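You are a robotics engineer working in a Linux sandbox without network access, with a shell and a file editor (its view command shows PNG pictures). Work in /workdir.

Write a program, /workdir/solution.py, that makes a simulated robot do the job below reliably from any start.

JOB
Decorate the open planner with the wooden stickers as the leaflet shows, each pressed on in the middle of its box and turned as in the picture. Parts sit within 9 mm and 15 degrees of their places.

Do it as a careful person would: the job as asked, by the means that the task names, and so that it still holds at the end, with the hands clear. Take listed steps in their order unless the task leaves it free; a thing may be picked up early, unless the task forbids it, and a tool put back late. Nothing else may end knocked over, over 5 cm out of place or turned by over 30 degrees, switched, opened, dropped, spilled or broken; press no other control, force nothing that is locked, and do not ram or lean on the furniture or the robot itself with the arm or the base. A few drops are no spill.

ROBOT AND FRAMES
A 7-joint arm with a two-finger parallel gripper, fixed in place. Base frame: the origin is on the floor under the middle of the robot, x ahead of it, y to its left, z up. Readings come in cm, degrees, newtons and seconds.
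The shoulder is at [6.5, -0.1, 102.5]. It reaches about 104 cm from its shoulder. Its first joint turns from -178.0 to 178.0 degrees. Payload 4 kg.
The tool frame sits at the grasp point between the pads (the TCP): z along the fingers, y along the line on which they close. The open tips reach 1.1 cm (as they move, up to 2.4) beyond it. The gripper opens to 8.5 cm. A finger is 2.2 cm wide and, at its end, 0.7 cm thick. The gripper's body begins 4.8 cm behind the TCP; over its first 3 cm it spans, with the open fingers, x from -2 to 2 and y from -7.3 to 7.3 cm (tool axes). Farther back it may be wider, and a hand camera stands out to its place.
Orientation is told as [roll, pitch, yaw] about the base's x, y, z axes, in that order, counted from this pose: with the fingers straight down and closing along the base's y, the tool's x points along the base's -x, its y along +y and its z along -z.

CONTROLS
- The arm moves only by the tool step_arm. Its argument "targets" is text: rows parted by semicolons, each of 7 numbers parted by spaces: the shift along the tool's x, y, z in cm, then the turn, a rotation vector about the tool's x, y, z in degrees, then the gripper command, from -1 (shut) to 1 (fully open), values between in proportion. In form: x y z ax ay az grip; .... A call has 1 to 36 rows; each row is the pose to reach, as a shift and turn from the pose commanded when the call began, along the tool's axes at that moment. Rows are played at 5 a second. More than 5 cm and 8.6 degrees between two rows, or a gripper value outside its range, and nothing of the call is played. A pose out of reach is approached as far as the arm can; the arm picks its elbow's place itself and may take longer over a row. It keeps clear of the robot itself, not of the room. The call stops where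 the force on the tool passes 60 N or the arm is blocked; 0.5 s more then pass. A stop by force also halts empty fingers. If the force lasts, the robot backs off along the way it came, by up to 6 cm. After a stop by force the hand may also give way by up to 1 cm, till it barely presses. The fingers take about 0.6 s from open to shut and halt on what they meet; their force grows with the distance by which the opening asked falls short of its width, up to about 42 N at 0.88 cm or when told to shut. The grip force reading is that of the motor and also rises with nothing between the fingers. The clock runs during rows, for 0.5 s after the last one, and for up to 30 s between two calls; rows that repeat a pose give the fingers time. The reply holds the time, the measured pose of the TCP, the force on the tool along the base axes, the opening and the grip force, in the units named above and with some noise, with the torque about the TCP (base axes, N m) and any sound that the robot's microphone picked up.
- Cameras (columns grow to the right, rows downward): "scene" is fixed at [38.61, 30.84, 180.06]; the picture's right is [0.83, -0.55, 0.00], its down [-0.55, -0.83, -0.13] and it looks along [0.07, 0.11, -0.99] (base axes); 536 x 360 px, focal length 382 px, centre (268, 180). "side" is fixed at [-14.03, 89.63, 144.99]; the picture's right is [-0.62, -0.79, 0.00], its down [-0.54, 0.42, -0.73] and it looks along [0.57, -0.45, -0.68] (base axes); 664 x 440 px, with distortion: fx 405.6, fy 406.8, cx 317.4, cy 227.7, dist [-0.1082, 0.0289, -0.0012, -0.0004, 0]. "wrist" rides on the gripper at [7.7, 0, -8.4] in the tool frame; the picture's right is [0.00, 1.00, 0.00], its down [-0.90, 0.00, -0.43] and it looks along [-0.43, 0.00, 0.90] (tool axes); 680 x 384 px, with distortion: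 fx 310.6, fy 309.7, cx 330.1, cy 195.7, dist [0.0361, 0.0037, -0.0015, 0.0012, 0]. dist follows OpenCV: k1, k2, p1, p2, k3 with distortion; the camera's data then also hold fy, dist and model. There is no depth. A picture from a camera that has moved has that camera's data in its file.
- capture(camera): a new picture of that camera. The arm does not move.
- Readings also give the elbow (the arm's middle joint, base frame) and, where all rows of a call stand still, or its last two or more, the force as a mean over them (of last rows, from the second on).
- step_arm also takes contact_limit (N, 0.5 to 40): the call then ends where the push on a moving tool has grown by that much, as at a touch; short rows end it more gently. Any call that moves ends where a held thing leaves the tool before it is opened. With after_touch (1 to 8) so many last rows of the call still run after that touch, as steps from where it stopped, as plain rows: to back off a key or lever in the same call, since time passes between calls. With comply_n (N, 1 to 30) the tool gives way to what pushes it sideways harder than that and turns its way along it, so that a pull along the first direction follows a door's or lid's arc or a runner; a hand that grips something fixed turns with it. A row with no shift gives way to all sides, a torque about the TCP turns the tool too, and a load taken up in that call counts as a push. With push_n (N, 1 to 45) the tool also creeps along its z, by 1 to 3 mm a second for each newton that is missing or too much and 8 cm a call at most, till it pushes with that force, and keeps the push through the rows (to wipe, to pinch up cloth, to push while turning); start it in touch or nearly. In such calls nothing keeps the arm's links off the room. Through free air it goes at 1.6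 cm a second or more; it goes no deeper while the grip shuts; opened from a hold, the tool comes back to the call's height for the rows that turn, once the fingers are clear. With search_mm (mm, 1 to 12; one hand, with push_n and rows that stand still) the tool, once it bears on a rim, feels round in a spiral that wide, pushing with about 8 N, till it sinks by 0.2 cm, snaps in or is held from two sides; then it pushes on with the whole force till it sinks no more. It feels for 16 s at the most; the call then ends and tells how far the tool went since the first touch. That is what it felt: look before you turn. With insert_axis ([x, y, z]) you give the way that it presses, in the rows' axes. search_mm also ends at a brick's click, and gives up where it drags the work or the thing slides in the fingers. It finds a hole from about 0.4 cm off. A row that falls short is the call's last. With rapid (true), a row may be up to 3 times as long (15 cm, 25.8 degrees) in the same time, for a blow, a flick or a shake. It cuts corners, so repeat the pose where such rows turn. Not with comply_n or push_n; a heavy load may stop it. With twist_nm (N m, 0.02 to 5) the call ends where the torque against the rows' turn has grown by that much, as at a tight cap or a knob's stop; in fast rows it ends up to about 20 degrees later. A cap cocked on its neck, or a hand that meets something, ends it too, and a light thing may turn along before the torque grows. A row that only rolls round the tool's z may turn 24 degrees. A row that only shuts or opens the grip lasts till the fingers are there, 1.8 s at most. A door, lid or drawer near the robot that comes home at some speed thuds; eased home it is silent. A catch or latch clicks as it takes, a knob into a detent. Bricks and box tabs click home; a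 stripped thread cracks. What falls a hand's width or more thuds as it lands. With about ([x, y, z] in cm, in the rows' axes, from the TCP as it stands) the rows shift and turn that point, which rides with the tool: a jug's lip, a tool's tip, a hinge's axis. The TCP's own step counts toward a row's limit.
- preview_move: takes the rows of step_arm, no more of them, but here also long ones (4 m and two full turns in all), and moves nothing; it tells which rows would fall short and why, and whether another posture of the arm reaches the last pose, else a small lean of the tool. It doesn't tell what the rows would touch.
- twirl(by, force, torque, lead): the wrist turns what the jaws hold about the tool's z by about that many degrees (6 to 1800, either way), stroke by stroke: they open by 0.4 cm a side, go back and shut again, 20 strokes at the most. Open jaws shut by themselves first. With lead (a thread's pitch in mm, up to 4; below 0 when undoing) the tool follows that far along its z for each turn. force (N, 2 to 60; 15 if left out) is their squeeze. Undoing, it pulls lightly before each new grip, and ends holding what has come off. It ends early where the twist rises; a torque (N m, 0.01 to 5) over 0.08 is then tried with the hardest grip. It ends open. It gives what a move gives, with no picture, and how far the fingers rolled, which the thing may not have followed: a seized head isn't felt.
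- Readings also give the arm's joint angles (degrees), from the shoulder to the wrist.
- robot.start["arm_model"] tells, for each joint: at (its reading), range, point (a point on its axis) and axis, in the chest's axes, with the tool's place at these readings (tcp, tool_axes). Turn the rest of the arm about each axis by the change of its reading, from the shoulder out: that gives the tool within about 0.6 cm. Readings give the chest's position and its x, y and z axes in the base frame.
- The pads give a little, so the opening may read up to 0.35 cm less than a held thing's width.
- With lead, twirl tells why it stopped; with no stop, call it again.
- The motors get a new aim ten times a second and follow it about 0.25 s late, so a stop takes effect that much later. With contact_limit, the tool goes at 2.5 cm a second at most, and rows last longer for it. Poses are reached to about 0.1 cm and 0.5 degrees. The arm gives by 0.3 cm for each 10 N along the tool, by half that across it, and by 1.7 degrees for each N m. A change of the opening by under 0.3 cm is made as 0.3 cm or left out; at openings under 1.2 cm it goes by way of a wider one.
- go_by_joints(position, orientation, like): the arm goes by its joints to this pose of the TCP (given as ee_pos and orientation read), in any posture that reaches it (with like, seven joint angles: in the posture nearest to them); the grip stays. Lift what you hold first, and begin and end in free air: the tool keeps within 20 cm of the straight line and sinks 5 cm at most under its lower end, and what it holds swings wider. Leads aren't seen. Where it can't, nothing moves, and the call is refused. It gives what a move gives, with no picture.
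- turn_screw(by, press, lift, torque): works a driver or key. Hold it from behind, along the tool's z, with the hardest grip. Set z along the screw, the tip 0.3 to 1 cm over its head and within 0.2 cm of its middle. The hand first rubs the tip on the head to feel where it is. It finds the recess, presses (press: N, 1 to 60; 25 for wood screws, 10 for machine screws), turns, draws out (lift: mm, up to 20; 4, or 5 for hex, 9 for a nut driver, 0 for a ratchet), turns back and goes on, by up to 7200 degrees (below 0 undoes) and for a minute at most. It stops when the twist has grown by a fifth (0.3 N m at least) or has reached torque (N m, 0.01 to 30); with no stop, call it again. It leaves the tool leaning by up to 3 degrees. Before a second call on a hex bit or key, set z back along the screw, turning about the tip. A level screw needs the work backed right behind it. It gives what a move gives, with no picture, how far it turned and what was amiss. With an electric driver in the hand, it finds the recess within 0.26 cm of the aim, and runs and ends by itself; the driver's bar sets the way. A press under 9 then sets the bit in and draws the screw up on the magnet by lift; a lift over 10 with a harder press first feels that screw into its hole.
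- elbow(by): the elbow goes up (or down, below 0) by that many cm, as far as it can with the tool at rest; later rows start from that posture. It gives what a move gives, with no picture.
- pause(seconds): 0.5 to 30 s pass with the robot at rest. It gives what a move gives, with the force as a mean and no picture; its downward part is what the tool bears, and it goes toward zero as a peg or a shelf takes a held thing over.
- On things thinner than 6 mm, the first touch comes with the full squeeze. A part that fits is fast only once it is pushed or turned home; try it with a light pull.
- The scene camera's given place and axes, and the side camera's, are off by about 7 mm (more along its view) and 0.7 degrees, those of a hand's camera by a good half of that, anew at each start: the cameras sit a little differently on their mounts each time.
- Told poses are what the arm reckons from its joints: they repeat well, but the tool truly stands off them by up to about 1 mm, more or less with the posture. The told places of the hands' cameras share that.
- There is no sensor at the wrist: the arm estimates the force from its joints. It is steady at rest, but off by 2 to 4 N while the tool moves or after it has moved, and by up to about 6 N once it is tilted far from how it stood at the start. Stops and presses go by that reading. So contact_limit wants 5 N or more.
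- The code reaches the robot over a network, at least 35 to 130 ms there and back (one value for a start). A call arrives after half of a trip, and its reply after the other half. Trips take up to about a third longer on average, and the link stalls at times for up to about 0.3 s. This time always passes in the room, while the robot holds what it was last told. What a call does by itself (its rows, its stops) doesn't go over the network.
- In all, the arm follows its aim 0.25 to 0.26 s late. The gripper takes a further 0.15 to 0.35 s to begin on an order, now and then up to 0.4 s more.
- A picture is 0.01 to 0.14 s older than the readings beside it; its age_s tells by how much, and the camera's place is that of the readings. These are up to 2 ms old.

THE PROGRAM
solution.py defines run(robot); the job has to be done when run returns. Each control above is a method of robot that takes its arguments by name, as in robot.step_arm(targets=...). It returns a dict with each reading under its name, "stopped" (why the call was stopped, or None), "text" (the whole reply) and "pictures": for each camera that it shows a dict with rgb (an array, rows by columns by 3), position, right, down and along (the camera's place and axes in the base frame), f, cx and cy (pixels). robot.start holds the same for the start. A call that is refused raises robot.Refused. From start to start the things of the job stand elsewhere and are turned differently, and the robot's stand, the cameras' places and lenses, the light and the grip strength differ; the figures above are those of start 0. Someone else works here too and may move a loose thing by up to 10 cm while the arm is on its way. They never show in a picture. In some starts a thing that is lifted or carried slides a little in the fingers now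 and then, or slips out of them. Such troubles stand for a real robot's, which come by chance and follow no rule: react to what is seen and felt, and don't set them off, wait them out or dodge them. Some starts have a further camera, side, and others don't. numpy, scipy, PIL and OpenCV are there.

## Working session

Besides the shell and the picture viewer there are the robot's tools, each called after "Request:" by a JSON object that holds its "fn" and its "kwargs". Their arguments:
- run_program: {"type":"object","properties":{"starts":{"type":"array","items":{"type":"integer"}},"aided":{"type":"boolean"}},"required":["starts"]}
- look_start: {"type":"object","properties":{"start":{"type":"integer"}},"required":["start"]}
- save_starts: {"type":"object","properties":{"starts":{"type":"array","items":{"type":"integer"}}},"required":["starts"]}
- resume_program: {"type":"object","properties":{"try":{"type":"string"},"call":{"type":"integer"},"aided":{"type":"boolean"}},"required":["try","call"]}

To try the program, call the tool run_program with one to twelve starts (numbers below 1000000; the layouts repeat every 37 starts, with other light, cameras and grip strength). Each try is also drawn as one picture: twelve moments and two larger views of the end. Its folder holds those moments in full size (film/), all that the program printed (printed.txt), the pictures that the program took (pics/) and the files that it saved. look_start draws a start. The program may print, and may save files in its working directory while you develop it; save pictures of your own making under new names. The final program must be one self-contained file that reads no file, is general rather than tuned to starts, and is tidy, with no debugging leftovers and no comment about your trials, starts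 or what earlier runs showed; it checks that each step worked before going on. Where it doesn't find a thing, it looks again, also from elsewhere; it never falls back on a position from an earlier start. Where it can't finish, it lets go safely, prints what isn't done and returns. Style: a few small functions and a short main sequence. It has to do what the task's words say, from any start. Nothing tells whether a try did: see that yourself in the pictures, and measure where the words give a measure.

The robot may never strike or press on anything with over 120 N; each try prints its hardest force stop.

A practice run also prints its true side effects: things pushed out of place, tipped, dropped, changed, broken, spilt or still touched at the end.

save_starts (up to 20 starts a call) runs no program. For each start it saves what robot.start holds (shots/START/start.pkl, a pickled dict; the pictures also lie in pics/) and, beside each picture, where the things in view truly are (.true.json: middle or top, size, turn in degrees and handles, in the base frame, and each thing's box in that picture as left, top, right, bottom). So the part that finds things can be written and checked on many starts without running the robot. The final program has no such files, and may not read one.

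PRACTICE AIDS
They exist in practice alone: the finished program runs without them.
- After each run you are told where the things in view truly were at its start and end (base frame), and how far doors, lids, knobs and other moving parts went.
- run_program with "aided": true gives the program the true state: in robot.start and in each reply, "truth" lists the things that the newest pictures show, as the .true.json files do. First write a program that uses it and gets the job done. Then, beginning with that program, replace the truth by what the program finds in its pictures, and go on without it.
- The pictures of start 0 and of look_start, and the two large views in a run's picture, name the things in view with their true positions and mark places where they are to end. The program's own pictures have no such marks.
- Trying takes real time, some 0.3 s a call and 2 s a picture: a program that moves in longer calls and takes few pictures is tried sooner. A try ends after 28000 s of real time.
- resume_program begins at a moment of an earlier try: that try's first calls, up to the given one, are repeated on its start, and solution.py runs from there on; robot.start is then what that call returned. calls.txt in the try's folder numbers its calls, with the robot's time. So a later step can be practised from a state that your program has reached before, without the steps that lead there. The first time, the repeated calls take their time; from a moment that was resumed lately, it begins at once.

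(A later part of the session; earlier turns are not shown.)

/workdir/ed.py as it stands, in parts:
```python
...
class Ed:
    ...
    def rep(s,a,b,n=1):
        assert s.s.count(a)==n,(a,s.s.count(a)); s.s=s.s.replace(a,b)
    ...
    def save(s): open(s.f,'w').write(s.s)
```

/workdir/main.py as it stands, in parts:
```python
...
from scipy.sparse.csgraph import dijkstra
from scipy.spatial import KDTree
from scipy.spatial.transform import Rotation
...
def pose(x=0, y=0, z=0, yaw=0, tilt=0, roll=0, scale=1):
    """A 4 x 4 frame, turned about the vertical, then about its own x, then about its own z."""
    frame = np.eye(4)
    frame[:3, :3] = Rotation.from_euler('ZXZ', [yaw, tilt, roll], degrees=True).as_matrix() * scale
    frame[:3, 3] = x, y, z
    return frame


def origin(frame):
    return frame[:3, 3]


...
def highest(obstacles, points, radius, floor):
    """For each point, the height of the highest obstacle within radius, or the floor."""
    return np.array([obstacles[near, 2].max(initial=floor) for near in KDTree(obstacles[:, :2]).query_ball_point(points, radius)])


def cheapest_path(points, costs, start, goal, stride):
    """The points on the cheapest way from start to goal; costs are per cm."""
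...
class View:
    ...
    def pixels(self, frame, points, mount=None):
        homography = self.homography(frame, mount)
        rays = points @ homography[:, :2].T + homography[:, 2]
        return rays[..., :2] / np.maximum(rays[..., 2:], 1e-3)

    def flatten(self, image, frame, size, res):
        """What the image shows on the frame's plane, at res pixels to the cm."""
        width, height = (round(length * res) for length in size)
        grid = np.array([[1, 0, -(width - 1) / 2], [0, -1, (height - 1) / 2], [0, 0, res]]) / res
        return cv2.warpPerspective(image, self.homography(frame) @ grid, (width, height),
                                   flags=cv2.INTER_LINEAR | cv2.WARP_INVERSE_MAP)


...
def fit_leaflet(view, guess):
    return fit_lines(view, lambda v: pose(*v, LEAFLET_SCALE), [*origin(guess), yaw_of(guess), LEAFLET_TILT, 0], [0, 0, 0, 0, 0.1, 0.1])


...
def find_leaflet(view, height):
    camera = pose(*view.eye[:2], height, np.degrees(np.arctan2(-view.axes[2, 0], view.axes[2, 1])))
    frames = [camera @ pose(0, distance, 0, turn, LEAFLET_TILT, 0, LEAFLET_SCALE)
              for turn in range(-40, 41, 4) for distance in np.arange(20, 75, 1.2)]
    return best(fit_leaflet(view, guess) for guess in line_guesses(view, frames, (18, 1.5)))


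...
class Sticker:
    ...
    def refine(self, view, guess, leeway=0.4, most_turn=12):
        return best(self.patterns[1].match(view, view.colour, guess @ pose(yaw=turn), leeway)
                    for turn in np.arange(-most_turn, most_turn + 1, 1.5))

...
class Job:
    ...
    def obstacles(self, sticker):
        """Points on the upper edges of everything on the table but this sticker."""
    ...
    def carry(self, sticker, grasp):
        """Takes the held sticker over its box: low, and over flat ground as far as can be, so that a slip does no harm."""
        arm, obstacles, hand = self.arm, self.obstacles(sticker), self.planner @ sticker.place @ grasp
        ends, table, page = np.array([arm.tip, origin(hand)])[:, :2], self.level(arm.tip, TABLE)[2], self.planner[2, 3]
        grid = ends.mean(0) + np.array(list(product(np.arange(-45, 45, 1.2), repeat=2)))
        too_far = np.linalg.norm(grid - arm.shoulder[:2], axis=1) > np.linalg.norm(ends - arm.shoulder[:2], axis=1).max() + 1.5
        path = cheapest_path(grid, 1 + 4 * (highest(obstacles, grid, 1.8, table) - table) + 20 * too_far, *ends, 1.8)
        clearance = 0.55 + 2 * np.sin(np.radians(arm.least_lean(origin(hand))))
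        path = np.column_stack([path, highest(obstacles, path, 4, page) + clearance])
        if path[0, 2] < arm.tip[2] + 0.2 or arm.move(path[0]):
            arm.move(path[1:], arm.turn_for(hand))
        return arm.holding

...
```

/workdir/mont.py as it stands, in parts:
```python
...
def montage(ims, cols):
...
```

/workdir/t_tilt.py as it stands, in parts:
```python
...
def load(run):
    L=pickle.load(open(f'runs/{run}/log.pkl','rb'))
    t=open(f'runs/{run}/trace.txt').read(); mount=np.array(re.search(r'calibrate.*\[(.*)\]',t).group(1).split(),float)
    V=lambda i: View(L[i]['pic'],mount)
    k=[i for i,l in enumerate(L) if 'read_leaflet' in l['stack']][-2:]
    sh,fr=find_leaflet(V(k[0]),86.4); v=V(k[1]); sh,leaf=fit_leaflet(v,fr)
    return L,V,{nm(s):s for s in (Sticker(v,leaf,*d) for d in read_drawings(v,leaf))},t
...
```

```bash
cd /workdir && cat dev.py dev2.py x_drop.py && cat ed.py && cat t_route.py && cat tv.sh && ls
```

```text
import pickle, time
class Rec:
    def __init__(s, robot):
        s.r=robot; s.start=robot.start; s.Refused=robot.Refused; s.log=[]; s.truth={}; s.tag=''; s.last=robot.start; s.note(robot.start)
    def note(s,rep):
        for t in (rep.get('truth') or []):
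            s.truth[t['name']]=t
    def step_arm(s,**kw):
        s.last=r=s.r.step_arm(**kw); s.note(r); return r
    def go_by_joints(s,**kw):
        s.last=r=s.r.go_by_joints(**kw); s.note(r); return r
    def pause(s,**kw):
        s.last=r=s.r.pause(**kw); s.note(r); return r
    def capture(s,camera):
        r=s.r.capture(camera=camera); s.note(r)
        import sys
        f=sys._getframe(1); names=[]
        while f and f.f_code.co_name!='run': names.append(f.f_code.co_name); f=f.f_back
        s.log.append(dict(tag=s.tag,stack=names,pic=r['pictures'][camera],truth=dict(s.truth),seen=[t['name'] for t in r.get('truth') or []],state={k:v for k,v in s.last.items() if k not in('pictures','text','truth')}))
        return r
    def dump(s):
        pickle.dump(s.log,open('log.pkl','wb'))


TG={'amber flower':(-3.88,4.35),'lilac flower':(-8.9,-0.5),'mint flower':(-4.0,-0.53),'llama':(-8.95,-5.6),'orange flower':(-4.0,-5.6),'holly':(3.93,5.2),'star':(8.95,5.55),'robin':(3.8,1.53),'wrap presents':(8.93,-2.55),'fir tree':(3.95,-6.28),'leaf':(8.97,-6.55)}
def nm(s): return min(TG,key=lambda k:np.hypot(*(s.place[:2,3]-TG[k])))
def fmt(x):
    if isinstance(x,Sticker): return nm(x)[:5]
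    if isinstance(x,np.ndarray) and x.shape==(4,4): return f'<{x[0,3]:.1f} {x[1,3]:.1f} {x[2,3]:.2f} {yaw_of(x):.0f}>'+(f't{tilt_of(x):.0f}' if tilt_of(x)>1 else '')
    if isinstance(x,np.ndarray): return str(x.round(1).tolist())
    if isinstance(x,(list,tuple)): return '('+' '.join(fmt(i) for i in x[:11])+')'
    if isinstance(x,(float,np.floating)): return f'{x:.2f}'
    if isinstance(x,View): return 'view'
    if isinstance(x,Board): return 'B'+fmt(x.frame)
    return str(x)
TR=[]
def trace(cls,name,rec):
    f=getattr(cls,name)
    def g(self,*a,**k):
        r=f(self,*a,**k); st=rec.last
        extra=''
        S=[x for x in a if isinstance(x,Sticker)]
        if S and name in('locate','lay','pick','press','sweep','stays'):
            T=rec.truth.get(f'wooden {nm(S[0])} sticker'); extra=' bel '+fmt(S[0].frame)
            if T: extra+=f" true {T['centre']} {T['yaw']} {T['tilt']}"
        if name=='calibrate': extra=fmt(self.planner)+str(self.arm.mount.round(2))
        if name=='inspect': extra=' '.join(f'{nm(s)[:4]}:{s.pressed}'+fmt(np.linalg.inv(self.planner@s.place)@s.frame) for s in self.stickers if s.frame is not None)
        if name=='follow_planner': extra=fmt(self.planner)
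        if name=='play':
            if 'push_n' in k: a=(); name_='push'; extra=f" force {st['force']} at {self.tip.round(2)} {st['stopped']}"; TR.append(f"{st['t']:.0f} push"+extra); return r
            if not st['stopped'] or 'contact_limit' in k: return r
            a=(); extra=st['stopped']
        if name=='touch': extra=f" z {self.tip[2]:.2f}"
        if name=='move':
            a=(np.atleast_2d(a[0])[-1],*a[1:])
            j=st['joint angles']
            if r and abs(j[2])<70: return r
            extra=f" at {fmt(self.tip)} j {j}"
        if name=='shift':
            if not k.get('dwell'): return r
            extra=f" force {st['force']} z {self.tip[2]:.2f}"
        TR.append(f"{st['t']:.0f} #{len(rec.log)} {name} {fmt(a)} -> {fmt(r)} o{st['opening']}{extra}")
        return r
    setattr(cls,name,g)
real_run=run
def run(robot):
    rec=Rec(robot); JOB=[]; oi=Job.__init__
    def init(self,r): oi(self,r); JOB.append(self)
    Job.__init__=init
    for n in ('calibrate','seek_planner','follow_planner','read_leaflet','survey','see_board','locate','plan_grasp','pick','lay','press','stays','plan_sweep','sweep','slide','draw_nearer','inspect'): trace(Job,n,rec)
    before(rec)
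    for n in ('play','touch','move'): trace(Arm,n,rec)
    import builtins
    of=Sticker.find; SC=[]
    def recog(self,view,sticker,guess,leeway,f=Job.recognise):
        r=f(self,view,sticker,guess,leeway)
        if r is not None:
            T=rec.truth.get(f'wooden {nm(sticker)} sticker'); sc=sticker.refine(view,r)[0]
            if T and np.hypot(*(r[:2,3]-T['centre'][:2]))>2: TR.append(f'FALSE {nm(sticker)} {sc:.2f} #{len(rec.log)-1} {fmt(r)}')
            elif sc<0.8: TR.append(f'WEAK {nm(sticker)} {sc:.2f} #{len(rec.log)-1} {fmt(r)}')
        return r
    Job.recognise=recog
    try:
        real_run(rec); after(JOB[0],rec)
    finally:
        rec.dump(); open('trace.txt','w').write('\n'.join(TR)+'\n')
        P=rec.truth.get('open planner')
        if P:
            F=pose(*P['centre'],P['yaw']); o=''
            for k,p in TG.items():
                T=rec.truth[f'wooden {k} sticker']; e=into(F,T['centre'])[:2]-p
                o+=f"{k[:4]} {np.hypot(*e):.1f}/{wrap(T['yaw']-P['yaw']):.0f} "
            print(o)
        print(rec.last['t'],sum('left the tool' in t for t in TR),'slips',{n[:5]:sum(f' {n} ' in t for t in TR) for n in ('pick','press','sweep','see_board','seek_planner','slide','play','move')},sum('FALSE' in t for t in TR),sum('WEAK' in t for t in TR))

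def after(job,rec): pass
def before(rec): pass

import sys
def before(rec):
    rng=np.random.default_rng(int(abs(rec.start['pictures']['scene']['position'][0])*1000)+SEED); done={}; op=Arm.play
    def play(self,rows,**k):
        f=sys._getframe(1); st=[]
        while f: st.append(f); f=f.f_back
        lay=[f for f in st if f.f_code.co_name=='carry']; mv=[f for f in st if f.f_code.co_name=='move']
        if lay and mv and self.holding and len(rows)>3:
            s=lay[0].f_locals['sticker']; left=len(mv[0].f_locals['ticks'])
            if done.get(s,0)<TIMES and rng.random()<len(rows)/left:
                done[s]=done.get(s,0)+1; n=int(rng.integers(0,len(rows)-1)); g=2*(self.state['opening']+0.7)/8.5-1
                rows=list(rows[:n+3]); rows+=rows[-1:]*3
                self.state=self.robot.step_arm(targets='; '.join(' '.join(f'{v:.3f}' for v in (*r,-1 if i<n else g)) for i,r in enumerate(rows)))
                self.state=self.robot.step_arm(targets=f'0 0 -2 0 0 0 {g}; 0 0 -2 0 0 0 {g}; 0 0 -2 0 0 0 -1; 0 0 -2 0 0 0 -1; 0 0 -2 0 0 0 -1')
                self.robot.capture(camera='wrist')
                T=rec.truth[f'wooden {nm(s)} sticker']; TR.append(f"DROP {nm(s)} {T['centre']} tilt {T['tilt']} o{self.state['opening']}"); DR.append(f"{nm(s)[:4]}:{T['centre'][2]}/{T['tilt']}")
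                return False
        return op(self,rows,**k)
    Arm.play=play
DR=[]; SEED=0; TIMES=2
def after(job,rec): print(*DR)
import re
class Ed:
    def __init__(s,f='main.py'): s.f=f; s.s=open(f).read()
    def rep(s,a,b,n=1):
        assert s.s.count(a)==n,(a,s.s.count(a)); s.s=s.s.replace(a,b)
    def method(s,name,new):
        m=re.search(r'^    def '+name+r'\(.*?(?=^    def |^    @|^\n\n|\Z)',s.s,re.S|re.M)
        s.s=s.s[:m.start()]+new.lstrip('\n')+('\n' if m.group(0).endswith('\n\n') and new.strip() else '')+s.s[m.end():]
    def save(s): open(s.f,'w').write(s.s)
from t_tilt import *
import json,glob
L,V,S,t=load(sys.argv[1]); T=L[14]['truth']
class A(Arm):
    def __init__(s): s.shoulder=np.array([6.5,-0.1,102.5]); s.opening=0; s.state={'opening':2.5,'orientation':[0,0,0]}; s.paths=[]
    def move(s,p,turn=None,lean=None): s.paths.append(np.atleast_2d(p)); return True
job=Job.__new__(Job); job.arm=A(); P=T['open planner']; job.planner=pose(*P['centre'],P['yaw'])
job.boards=[Board(pose(*T[k]['centre'][:2],74.8,T[k]['yaw'])) for k in T if 'board' in k]
job.stickers=sorted(S.values(),key=lambda s:abs(s.place[0,3]))
for k,s in S.items(): c=T[f'wooden {k} sticker']; s.frame=pose(*c['centre'][:2],76.25,c['yaw'])
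ims=[]
for s in job.stickers:
    job.arm.state['ee_pos']=origin(s.frame)+[0,0,TIP+0.15]; job.arm.paths=[]; t0=time.time(); job.carry(s,pose()); p=np.vstack(job.arm.paths)
    im=np.full((420,480,3),255,np.uint8); px=lambda q:(int((q[0]+10)*5.5),int(420-(q[1]-2)*5))
    for o in job.obstacles(s): cv2.circle(im,px(o),0,(0,0,0),-1)
    for q in p: h=q[2]-75.2; cv2.circle(im,px(q),2,(0,180,0) if h<0.7 else (255,0,0) if h<1.25 else (0,0,255),-1)
    cv2.putText(im,f'{nm(s)} {len(p)} {time.time()-t0:.2f}s',(4,14),0,0.5,(0,0,255),1); ims.append(im); s.pressed=True
from mont import montage
cv2.imwrite('v/a.png',montage(ims,4))
#!/bin/bash
# tv.sh RUN FROM TO
grep -v "^[0-9]* push\|plan_grasp\|follow_planner\| press .*True\| stays .*True" runs/$1/trace.txt | awk -v a=$2 -v b=$3 '{if($1+0>0)t=$1+0} t>=a&&t<=b' | sed 's/ j \[.*//; s/ o[0-9.]* bel/ /; s/#[0-9]* \(touch\|move\|plan_sweep\)/\1/' | cut -c1-150
aided1.py
arm.py
base.py
bundle.py
cams.py
collect.py
core0.py
dev.py
dev2.py
ed.py
geo.py
lib0.py
main.py
main_v1.py
main_v2.py
main_v3.py
mont.py
pics
runs
see.py
shots
show.py
solution.py
start0
t1.py
t2.py
t3.py
t4.py
t5.py
t6.py
t7.py
t8.py
t_hold.py
t_pl.py
t_route.py
t_star.py
t_sym.py
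t_tilt.py
truth.py
tv.sh
v
x_base.py
x_cling.py
x_drop.py
x_glue.py
x_glue2.py
x_press.py
x_tilt.py
```

View /workdir/start0/pics/000_scene.png

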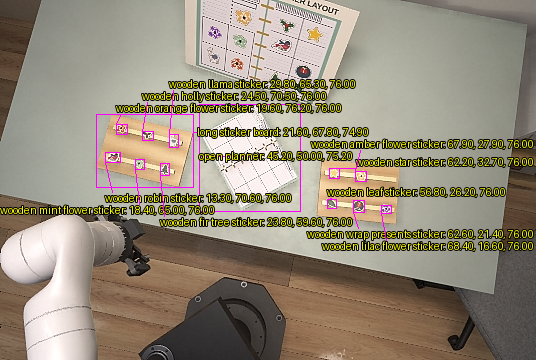

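```bash
cd /workdir && python - <<'E'
from ed import Ed
e=Ed()
e.rep("from scipy.spatial import KDTree","from scipy.spatial import Delaunay, KDTree")
e.rep("""        too_far = np.linalg.norm(grid - arm.shoulder[:2], axis=1) > np.linalg.norm(ends - arm.shoulder[:2], axis=1).max() + 1.5
        path = cheapest_path(grid, 1 + 4 * (highest(obstacles, grid, 1.8, table) - table) + 20 * too_far, *ends, 1.8)
""","""        too_far = np.linalg.norm(grid - arm.shoulder[:2], axis=1) > np.linalg.norm(ends - arm.shoulder[:2], axis=1).max() + 1.5
        astray = (Delaunay(obstacles[:, :2]).find_simplex(grid) < 0) & (np.linalg.norm(grid - self.planner[:2, 3], axis=1) > 13)
        path = cheapest_path(grid, 1 + 4 * (highest(obstacles, grid, 1.8, table) - table) + 20 * (too_far | astray), *ends, 1.8)
""")
e.save()
E
python t_route.py 031_start16; cat main.py dev.py dev2.py > solution.py
```

```text
(no output)
```

View /workdir/v/a.png

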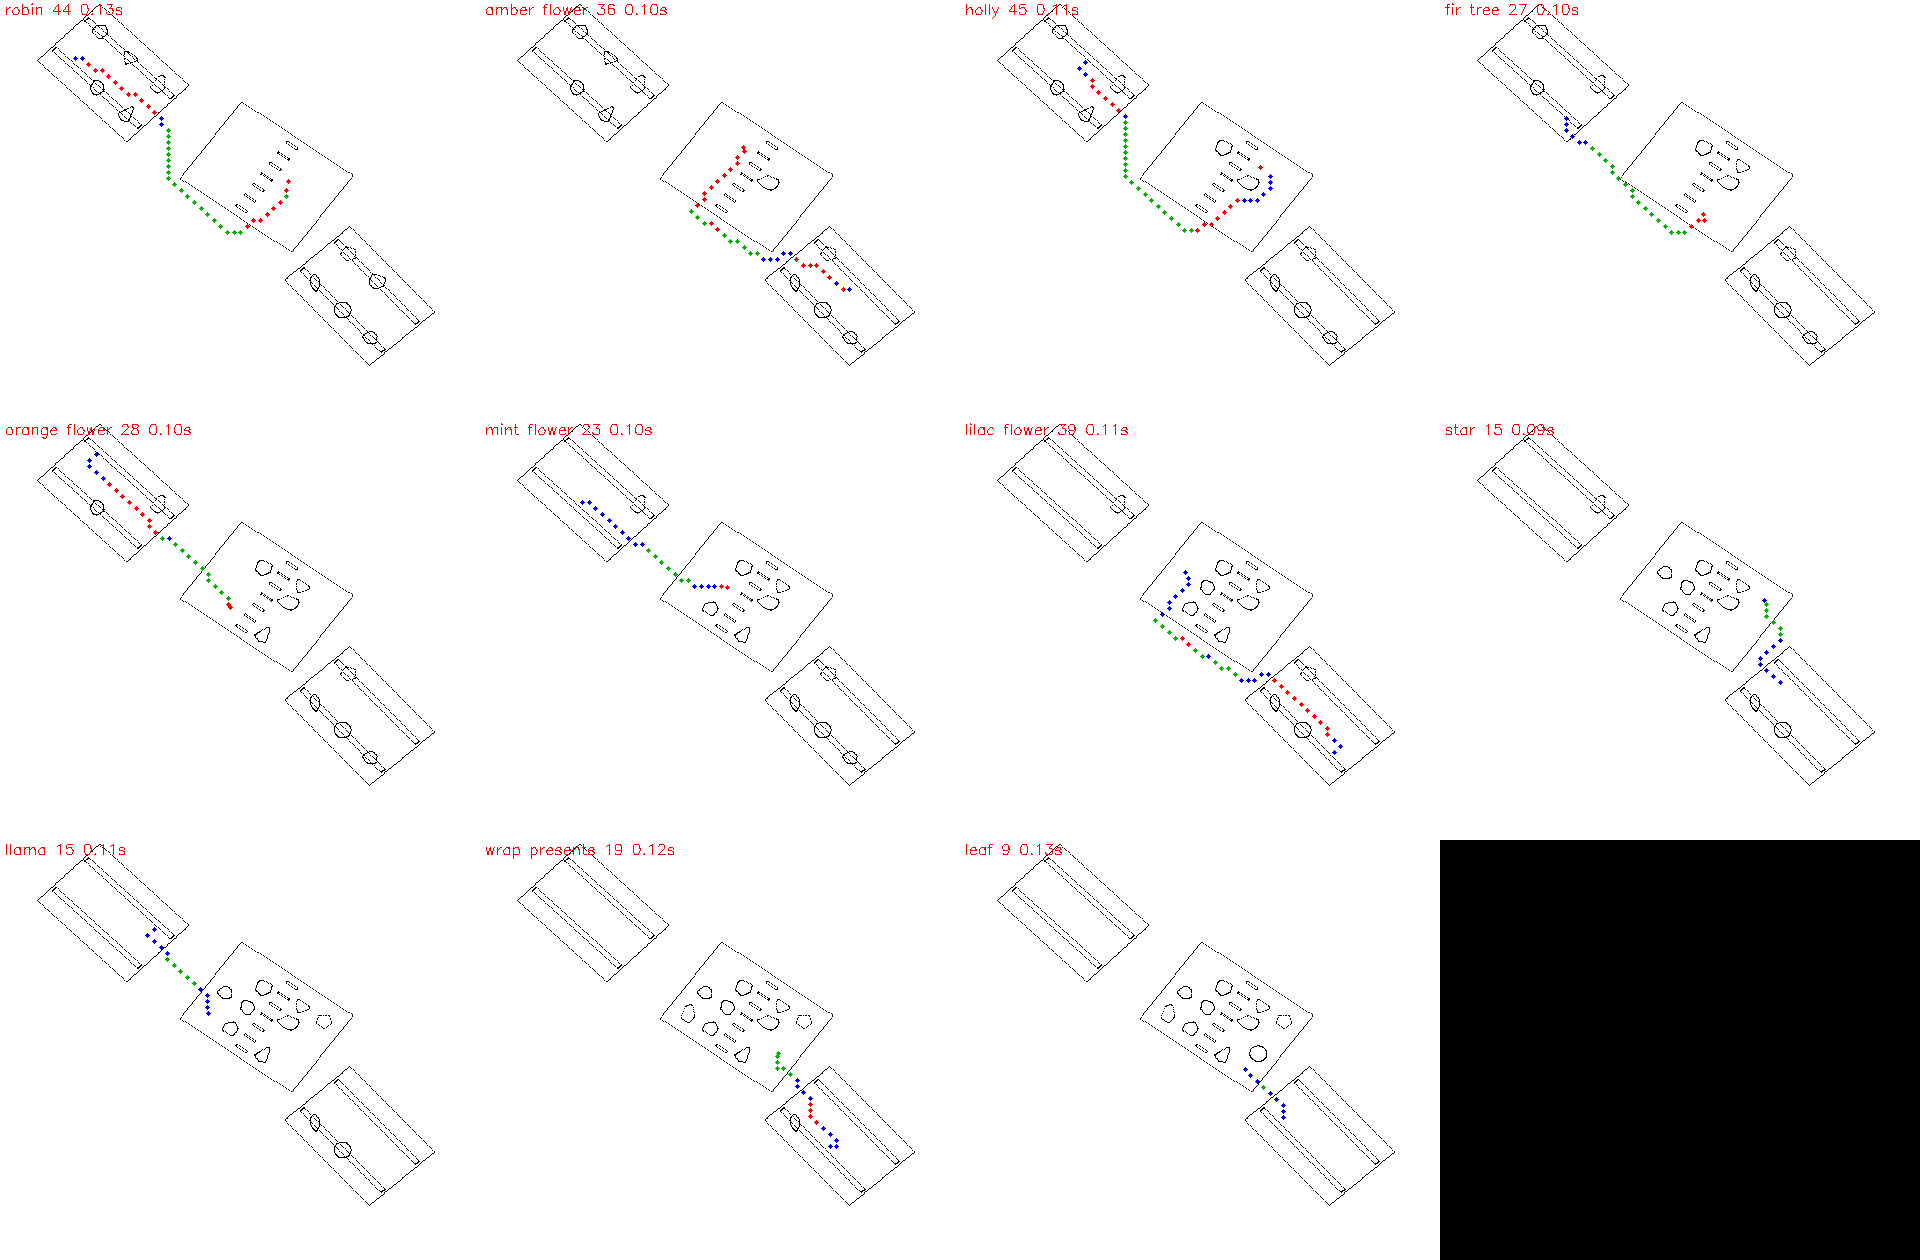

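Request:
{"fn": "run_program", "kwargs": {"starts": [16,5,1], "aided": true}}

```text
start 16: the program ran to its end; ended at 830 s after 419 calls; force stops 0; side effects: none; picture: runs/032_start16/film.png
truly, at the start (base frame, cm): open planner middle [38.5, 50.6, 75.2], turned -36.0 degrees; wooden robin sticker middle [2.3, 73.9, 76.0], turned -38.0 degrees; wooden mint flower sticker middle [7.6, 68.5, 76.0], turned -54.0 degrees; wooden fir tree sticker middle [13.1, 63.3, 76.0], turned -41.0 degrees; wooden orange flower sticker middle [8.3, 79.8, 76.0], turned -50.0 degrees; wooden holly sticker middle [13.4, 74.2, 76.0], turned -35.0 degrees; wooden llama sticker middle [19.0, 69.2, 76.0], turned -48.0 degrees; wooden leaf sticker middle [47.3, 29.5, 76.0], turned -41.0 degrees; wooden wrap presents sticker middle [52.3, 24.0, 76.0], turned -57.0 degrees; wooden lilac flower sticker middle [57.4, 18.4, 76.0], turned -44.0 degrees; wooden star sticker middle [53.5, 35.3, 76.0], turned -53.0 degrees; wooden amber flower sticker middle [58.5, 29.7, 76.0], turned -38.0 degrees
truly, at the end (base frame, cm): open planner middle [38.5, 50.6, 75.2], turned -36.0 degrees; wooden robin sticker middle [42.4, 49.7, 75.4], turned -34.0 degrees; wooden mint flower sticker middle [35.0, 52.6, 75.4], turned -37.0 degrees; wooden fir tree sticker middle [38.0, 43.2, 75.4], turned -36.0 degrees; wooden orange flower sticker middle [31.9, 48.4, 75.4], turned -36.0 degrees; wooden holly sticker middle [44.8, 52.5, 75.4], turned -36.0 degrees; wooden llama sticker middle [28.0, 51.4, 75.4], turned -35.0 degrees; wooden leaf sticker middle [41.9, 40.1, 75.4], turned -36.0 degrees; wooden wrap presents sticker middle [44.2, 43.2, 75.4], turned -35.0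 degrees; wooden lilac flower sticker middle [30.9, 55.5, 75.4], turned -35.0 degrees; wooden star sticker middle [49.1, 49.9, 75.4], turned -36.0 degrees; wooden amber flower sticker middle [38.0, 56.4, 75.4], turned -36.0 degrees; sticker leaflet middle [55.8, 75.2, 87.3], turned -40.0 degrees; short sticker board middle [55.7, 26.7, 74.9], turned -47.0 degrees; long sticker board middle [10.7, 71.7, 74.9], turned -43.0 degrees
ambe 0.1/0 lila 0.1/1 mint 0.1/-1 llam 0.1/1 oran 0.1/0 holl 0.1/0 star 0.1/0 robi 0.1/2 wrap 0.1/1 fir  0.0/0 leaf 0.1/0 
830.4 0 slips {'pick': 11, 'press': 11, 'sweep': 0, 'see_b': 4, 'seek_': 2, 'slide': 2, 'play': 0, 'move': 0} 0 1

start 5: the program ran to its end; ended at 879 s after 443 calls; force stops 0; side effects: none; picture: runs/032_start5/film.png
truly, at the start (base frame, cm): open planner middle [39.4, 40.7, 75.2], turned 40.0 degrees; wooden robin sticker middle [9.9, 59.4, 76.0], turned -42.0 degrees; wooden mint flower sticker middle [14.8, 53.7, 76.0], turned -58.0 degrees; wooden fir tree sticker middle [20.0, 48.2, 76.0], turned -45.0 degrees; wooden orange flower sticker middle [16.3, 64.9, 76.0], turned -54.0 degrees; wooden holly sticker middle [21.0, 59.0, 76.0], turned -39.0 degrees; wooden llama sticker middle [26.3, 53.6, 76.0], turned -52.0 degrees; wooden leaf sticker middle [53.8, 15.5, 76.0], turned -38.0 degrees; wooden wrap presents sticker middle [59.1, 10.2, 76.0], turned -54.0 degrees; wooden lilac flower sticker middle [64.5, 4.9, 76.0], turned -41.0 degrees; wooden star sticker middle [59.8, 21.6, 76.0], turned -50.0 degrees; wooden amber flower sticker middle [65.0, 16.2, 76.0], turned -35.0 degrees; long sticker board middle [18.0, 56.4, 74.9], turned -49.0 degrees
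truly, at the end (base frame, cm): open planner middle [39.4, 40.7, 75.2], turned 40.0 degrees; wooden robin sticker middle [41.3, 44.3, 75.4], turned 41.0 degrees; wooden mint flower sticker middle [36.7, 37.7, 75.4], turned 40.0 degrees; wooden fir tree sticker middle [46.5, 38.4, 75.4], turned 40.0 degrees; wooden orange flower sticker middle [40.0, 33.9, 75.4], turned 41.0 degrees; wooden holly sticker middle [39.1, 47.1, 75.4], turned 40.0 degrees; wooden llama sticker middle [36.3, 30.7, 75.4], turned 39.0 degrees; wooden leaf sticker middle [50.5, 41.5, 75.4], turned 41.0 degrees; wooden wrap presents sticker middle [47.9, 44.6, 75.4], turned 40.0 degrees; wooden lilac flower sticker middle [32.8, 34.6, 75.4], turned 40.0 degrees; wooden star sticker middle [42.6, 50.7, 75.4], turned 40.0 degrees; wooden amber flower sticker middle [33.6, 41.5, 75.4], turned 40.0 degrees; sticker leaflet middle [58.5, 60.5, 87.3], turned -43.0 degrees; long sticker board middle [17.9, 57.0, 74.9], turned -48.0 degrees; short sticker board middle [62.1, 13.1, 74.9], turned -44.0 degrees
ambe 0.0/0 lila 0.1/0 mint 0.0/0 llam 0.2/-1 oran 0.1/1 holl 0.1/0 star 0.1/0 robi 0.0/1 wrap 0.1/0 fir  0.0/0 leaf 0.1/1 
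878.7 5 slips {'pick': 15, 'press': 11, 'sweep': 0, 'see_b': 2, 'seek_': 2, 'slide': 0, 'play': 5, 'move': 5} 0 4

start 1: the program ran to its end; ended at 862 s after 416 calls; force stops 0; side effects: none; picture: runs/032_start1/film.png
truly, at the start (base frame, cm): open planner middle [41.0, 41.1, 75.2], turned 27.0 degrees; wooden robin sticker middle [6.2, 61.2, 76.0], turned -33.0 degrees; wooden mint flower sticker middle [11.9, 56.2, 76.0], turned -49.0 degrees; wooden fir tree sticker middle [17.9, 51.5, 76.0], turned -36.0 degrees; wooden orange flower sticker middle [11.8, 67.5, 76.0], turned -45.0 degrees; wooden holly sticker middle [17.3, 62.4, 76.0], turned -30.0 degrees; wooden llama sticker middle [23.2, 57.8, 76.0], turned -43.0 degrees; wooden leaf sticker middle [49.0, 19.8, 76.0], turned -30.0 degrees; wooden wrap presents sticker middle [55.0, 15.3, 76.0], turned -46.0 degrees; wooden lilac flower sticker middle [61.0, 10.7, 76.0], turned -33.0 degrees; wooden star sticker middle [54.2, 26.6, 76.0], turned -42.0 degrees; wooden amber flower sticker middle [60.0, 22.0, 76.0], turned -27.0 degrees; short sticker board middle [57.5, 18.6, 74.9], turned -37.0 degrees; sticker leaflet middle [64.7, 61.0, 87.3], turned -54.0 degrees
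truly, at the end (base frame, cm): open planner middle [41.1, 41.0, 75.2], turned 27.0 degrees; wooden robin sticker middle [43.8, 44.0, 75.4], turned 27.0 degrees; wooden mint flower sticker middle [37.7, 38.8, 75.4], turned 26.0 degrees; wooden fir tree sticker middle [47.4, 37.1, 75.4], turned 27.0 degrees; wooden orange flower sticker middle [40.0, 34.3, 75.4], turned 26.0 degrees; wooden holly sticker middle [42.2, 47.3, 75.4], turned 27.0 degrees; wooden llama sticker middle [35.6, 32.1, 75.4], turned 25.0 degrees; wooden leaf sticker middle [52.1, 39.3, 75.4], turned 27.0 degrees; wooden wrap presents sticker middle [50.2, 42.7, 75.4], turned 23.0 degrees; wooden lilac flower sticker middle [33.4, 36.6, 75.4], turned 27.0 degrees; wooden star sticker middle [46.5, 50.0, 75.4], turned 27.0 degrees; wooden amber flower sticker middle [35.7, 43.2, 75.4], turned 27.0 degrees; sticker leaflet middle [64.7, 61.0, 87.3], turned -54.0 degrees; short sticker board middle [57.5, 18.9, 74.9], turned -37.0 degrees; long sticker board middle [14.6, 59.5, 74.9], turned -41.0 degrees
ambe 0.1/0 lila 0.1/0 mint 0.1/-1 llam 0.2/-2 oran 0.1/-1 holl 0.1/0 star 0.1/0 robi 0.1/0 wrap 0.1/-4 fir  0.1/0 leaf 0.1/0 
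862.0 2 slips {'pick': 13, 'press': 11, 'sweep': 0, 'see_b': 2, 'seek_': 2, 'slide': 0, 'play': 2, 'move': 12} 0 0
```

```bash
cd /workdir && grep -n " move \| play " runs/032_start1/trace.txt | cut -c1-220; grep -n "WEAK\| move \| play " runs/032_start5/trace.txt runs/032_start16/trace.txt | cut -c1-220
```

```text
2:29 #5 move ([32.7, 31.1, 91.2] 0 42) -> True o8.53 at [32.6, 31.3, 91.4] j [-12.7, 33.2, -86.7, 144.8, 111.0, 43.0, -110.3]
4:34 #6 move ([37.2, 36.8, 105.9] 0 62) -> True o8.53 at [37.1, 36.7, 105.9] j [-29.1, 30.2, -104.4, 139.5, 121.9, 43.5, -113.0]
5:40 #7 move ([48.6, 44.9, 96.0] 0 65) -> True o8.53 at [48.6, 44.9, 95.9] j [1.5, 54.2, -70.9, 128.1, 147.0, 60.5, -117.1]
7:44 #8 move ([58.4, 18.6, 102.7] 0 10) -> True o8.53 at [58.4, 18.6, 102.6] j [-15.0, 44.8, -75.7, 70.8, 48.0, 85.1, -31.7]
8:46 #9 move ([57.0, 18.2, 90.1] 32.56 0) -> True o8.53 at [57.1, 18.2, 90.1] j [-12.0, 58.5, -75.5, 74.9, 56.1, 86.2, -5.6]
10:47 #10 move ([57.1, 18.1, 90.1] 32.71 0) -> True o8.53 at [57.1, 18.0, 90.1] j [-12.6, 58.4, -75.8, 75.2, 55.9, 85.8, -5.5]
11:82 #11 move ([15.8, 54.7, 102.7] 0 10) -> True o8.53 at [15.7, 54.6, 102.5] j [45.6, 46.0, -77.9, 70.8, 50.4, 86.9, -33.4]
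81:421 #41 move ([34.0, 30.8, 82.2]) -> True o3.48 at [34.1, 30.7, 82.2] j [5.3, 54.3, -73.4, 107.8, 58.4, 66.3, 21.2]
90:452 #44 move ([9.1, 49.3, 82.2]) -> True o0.0 at [9.2, 49.3, 82.2] j [50.3, 60.0, -71.5, 91.6, 59.1, 73.2, 28.8]
128:609 #59 move ([30.2, 27.7, 82.2]) -> True o3.25 at [30.3, 27.6, 82.2] j [4.4, 47.2, -70.2, 116.3, 54.2, 58.5, 28.7]
141:655 #64 play () -> False o0.0stopped in row 6: the held thing left the tool; the commanded pose is now the measured one
142:655 #64 move ([50.3, 42.7, 75.8] 57.34) -> False o0.0 at [53.8, 20.7, 76.6] j [-1.5, 54.7, -45.0, 88.4, 44.2, 56.0, -11.3]
164:739 #73 play () -> False o0.0stopped in row 1: the held thing left the tool; the commanded pose is now the measured one
165:739 #73 move ([46.9, 48.5, 76.2] 49.38) -> False o0.0 at [46.5, 49.9, 76.3] j [33.4, 67.9, -48.1, 56.5, 46.3, 71.8, 22.3]
runs/032_start5/trace.txt:2:26 #5 move ([30.9, 30.6, 91.3] 0 42) -> False o8.52 at [32.1, 32.1, 91.4] j [42.3, 6.0, -8.9, 139.7, -38.6, -1.6, 38.8]
runs/032_start5/trace.txt:7:WEAK mint flower 0.80 #13 <14.4 53.5 75.11 -58>
runs/032_start5/trace.txt:28:200 #22 play () -> False o0.0stopped in row 9: the held thing left the tool; the commanded pose is now the measured one
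runs/032_start5/trace.txt:29:200 #22 move ([33.5, 41.7, 77.0] 42.92) -> False o0.0 at [56.4, 19.5, 76.9] j [24.1, 46.8, 5.1, 85.4, -4.8, 47.9, 21.9]
runs/032_start5/trace.txt:35:224 #24 play () -> False o0.0stopped in row 12: the held thing left the tool; the commanded pose is now the measured one
runs/032_start5/trace.txt:36:224 #24 move ([33.5, 41.8, 77.0] 32.97) -> False o0.0 at [45.6, 29.0, 75.7] j [36.7, 43.3, 0.8, 96.7, -0.4, 40.1, 16.8]
runs/032_start5/trace.txt:98:WEAK mint flower 0.75 #49 <14.7 54.3 76.31 -58>
runs/032_start5/trace.txt:106:WEAK mint flower 0.71 #52 <36.5 38.0 76.31 40>
runs/032_start5/trace.txt:120:564 #57 play () -> False o0.0stopped in row 1: the held thing left the tool; the commanded pose is now the measured one
runs/032_start5/trace.txt:121:564 #57 move ([32.9, 34.6, 76.3] 44.38) -> False o0.0 at [32.9, 34.7, 76.2] j [35.7, 41.5, -24.3, 106.3, 26.0, 37.9, 21.1]
runs/032_start5/trace.txt:122:564 #57 play () -> False o0.0stopped in row 2: the held thing left the tool; the commanded pose is now the measured one
runs/032_start5/trace.txt:140:WEAK llama 0.79 #64 <25.9 53.8 75.11 -52>
runs/032_start5/trace.txt:160:693 #71 play () -> False o0.0stopped in row 16: the held thing left the tool; the commanded pose is now the measured one
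runs/032_start5/trace.txt:161:693 #71 move ([42.8, 50.7, 76.3] 55.50) -> False o0.0 at [53.4, 38.7, 75.8] j [30.3, 57.8, -19.3, 66.2, 19.2, 59.1, 19.5]
runs/032_start16/trace.txt:87:WEAK mint flower 0.73 #49 <7.2 60.6 76.26 -52>
```

```bash
cd /workdir && cat t_tilt.py | head -50; cat mont.py; ls runs | tail -50; du -sh runs; df -h . | tail -1; nproc
```

```text
import pickle,cv2,numpy as np,sys,time,re
from main import *
from scipy.optimize import minimize
exec(open('dev2.py').read().split('def fmt')[0])
def load(run):
    L=pickle.load(open(f'runs/{run}/log.pkl','rb'))
    t=open(f'runs/{run}/trace.txt').read(); mount=np.array(re.search(r'calibrate.*\[(.*)\]',t).group(1).split(),float)
    V=lambda i: View(L[i]['pic'],mount)
    k=[i for i,l in enumerate(L) if 'read_leaflet' in l['stack']][-2:]
    sh,fr=find_leaflet(V(k[0]),86.4); v=V(k[1]); sh,leaf=fit_leaflet(v,fr)
    return L,V,{nm(s):s for s in (Sticker(v,leaf,*d) for d in read_drawings(v,leaf))},t
def slope(s,views,frame):
    def score(f): return sum(s.refine(view,f,0.3,3)[0] for view in views)
    return best((score(f),f) for f in [frame]+[frame@pose(yaw=a,tilt=t,roll=-a) for a in range(0,360,30) for t in (10,20,30,40)])
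if __name__=='__main__':
  for run in sys.argv[1:]:
    L,V,S,t=load(run); o=[]; t0=time.time()
    for i,name,x,y,z,yaw in re.findall(r'#(\d+) locate \((.*?)\) -> view o\S+ bel <(\S+) (\S+) (\S+) (\S+)>',t)[:34]:
        i=int(i)-1; k=next(k for k in S if k[:5].strip()==name.strip()); s=S[k]; T=L[i]['truth'][f'wooden {k} sticker']
        f=pose(*map(float,(x,y,z,yaw))); vs=[V(i-1),V(i)]
        f0=sum(s.refine(v,f,0.3,3)[0] for v in vs); sc,g=slope(s,vs,f)
        o.append(f"{k[:4]}:{T['tilt']}>{np.degrees(np.arccos(g[2,2].clip(-1,1))):.0f}"+(f"@{np.degrees(np.arctan2(g[1,2],g[0,2])):.0f}({f0/2:.2f}+{(sc-f0)/2:.2f})" if g[2,2]<0.999 else ''))
    print(run,' '.join(o),round((time.time()-t0)/len(o),2))
import cv2, numpy as np, sys, os
def montage(ims, cols):
    h=max(i.shape[0] for i in ims); w=max(i.shape[1] for i in ims)
    rows=(len(ims)+cols-1)//cols
    out=np.zeros((rows*h,cols*w,3),np.uint8)
    for k,i in enumerate(ims):
        if i.ndim==2: i=cv2.cvtColor(i,cv2.COLOR_GRAY2BGR)
        out[k//cols*h:k//cols*h+i.shape[0],k%cols*w:k%cols*w+i.shape[1]]=i
    return out
003_start30
004_start30
005_start30
006_start18
006_start30
007_start1
007_start18
007_start2
007_start3
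007_start30
007_start36
008_start1
009_start1
010_start1
010_start26
011_start1
011_start26
012_start1
012_start24
013_start24
014_start26
015_start0
015_start10
015_start36
015_start5
016_start36
017_start36
018_start30
019_start2
020_start2
021_start2
022_start30
022_start36
023_start3
023_start30
024_start18
025_start30
026_start36
027_start2
028_start1
028_start5
029_start1
030_start1
031_start16
031_start17
032_start1
032_start16
032_start5
3.0G	runs
/dev/vda        252G  4.4G   77G   6% /
2
```

```bash
cd /workdir && cat > t_mint.py <<'E'
from t_tilt import *
from mont import montage
ims=[]
for run in sys.argv[1:]:
    L,V,S,t=load(run)
    k=[i for i,l in enumerate(L) if 'read_leaflet' in l['stack']][-2:]
    sh,fr=find_leaflet(V(k[0]),86.4); lv=V(k[1]); sh,leaf=fit_leaflet(lv,fr)
    s=S['mint flower']; row=[lv.flatten(lv.rgb,leaf@s.place,(4,4),40)]
    m=cv2.resize(s.patterns[1].mask,None,fx=2.5,fy=2.5,interpolation=0); M=np.zeros((160,160),np.float32); h,w=m.shape; M[(160-h)//2:(160-h)//2+h,(160-w)//2:(160-w)//2+w]=m
    row.append(row[0]*M[...,None])
    out=[]
    for i,l in enumerate(L):
        if 'locate' in l['stack'] or 'stays' in l['stack'] or 'inspect' in l['stack'] or 'survey' in l['stack']:
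            T=l['truth'].get('wooden mint flower sticker')
            if T is None: continue
            f=pose(*T['centre'][:2],T['centre'][2]+0.22,T['yaw']); v=V(i); p=v.pixels(f,np.zeros(2))
            if 40<p[0]<640 and 30<p[1]<230 and np.linalg.norm(v.eye-origin(f))<30 and 'wooden mint flower sticker' in l['seen']:
                sc,g=s.refine(v,f,0.5,6); out.append((sc,i,np.clip(v.flatten(v.rgb,g,(4,4),40),0,255)))
    out.sort(key=lambda o:o[0]); print(run,len(S),' '.join(f'{o[0]:.2f}' for o in out))
    for o in (out[0],out[1],out[len(out)//2],out[-1]):
        im=o[2].astype(np.uint8).copy(); cv2.putText(im,f'{o[0]:.2f} #{o[1]}',(2,12),0,0.45,(255,0,0),1); row.append(im)
    ims+=[np.clip(r,0,255).astype(np.uint8)[...,::-1] for r in row]
cv2.imwrite('v/a.png',montage(ims,6))
E
python t_mint.py 032_start5 032_start16 032_start1 031_start17 015_start0 015_start10
```

```text
032_start5 11 0.73 0.76 0.78 0.81 0.82 0.83 0.86 0.87 0.87 0.88 0.89 0.90 0.90 0.91 0.92 0.93 0.93 0.94 0.94 0.94 0.94 0.94 0.94
032_start16 11 0.74 0.87 0.88 0.89 0.89 0.89 0.89 0.91 0.92 0.92 0.92 0.92 0.92 0.93 0.93 0.94 0.94 0.94 0.94 0.95 0.95 0.95
032_start1 11 0.85 0.86 0.87 0.88 0.88 0.90 0.90 0.90 0.90 0.90 0.91 0.91 0.92 0.92 0.92 0.93 0.93 0.93 0.94
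031_start17 11 -0.07 -0.07 -0.07 -0.07 -0.07 -0.06 -0.06 -0.06 -0.06 -0.06 -0.06 -0.06 -0.06 -0.06 -0.05 -0.05 -0.05 -0.05 -0.05 -0.05 -0.05 -0.05 -0.05 -0.05 -0.04 -0.04 -0.04 -0.04 -0.04 -0.02 -0.01 0.15 0.17 0.22 0.25 0.87 0.88 0.88 0.88 0.88 0.88 0.89 0.89 0.89 0.90 0.90 0.90 0.90 0.90 0.90 0.90 0.90 0.91 0.91 0.91 0.91 0.91 0.91 0.91 0.91 0.92 0.92 0.92 0.92 0.92 0.93 0.93 0.93 0.93 0.93 0.93 0.93 0.93 0.94 0.94 0.94 0.94 0.94 0.94
015_start0 11 0.87 0.87 0.89 0.91 0.92
015_start10 11 0.78 0.79 0.82 0.91 0.91 0.92 0.92 0.93 0.94
```

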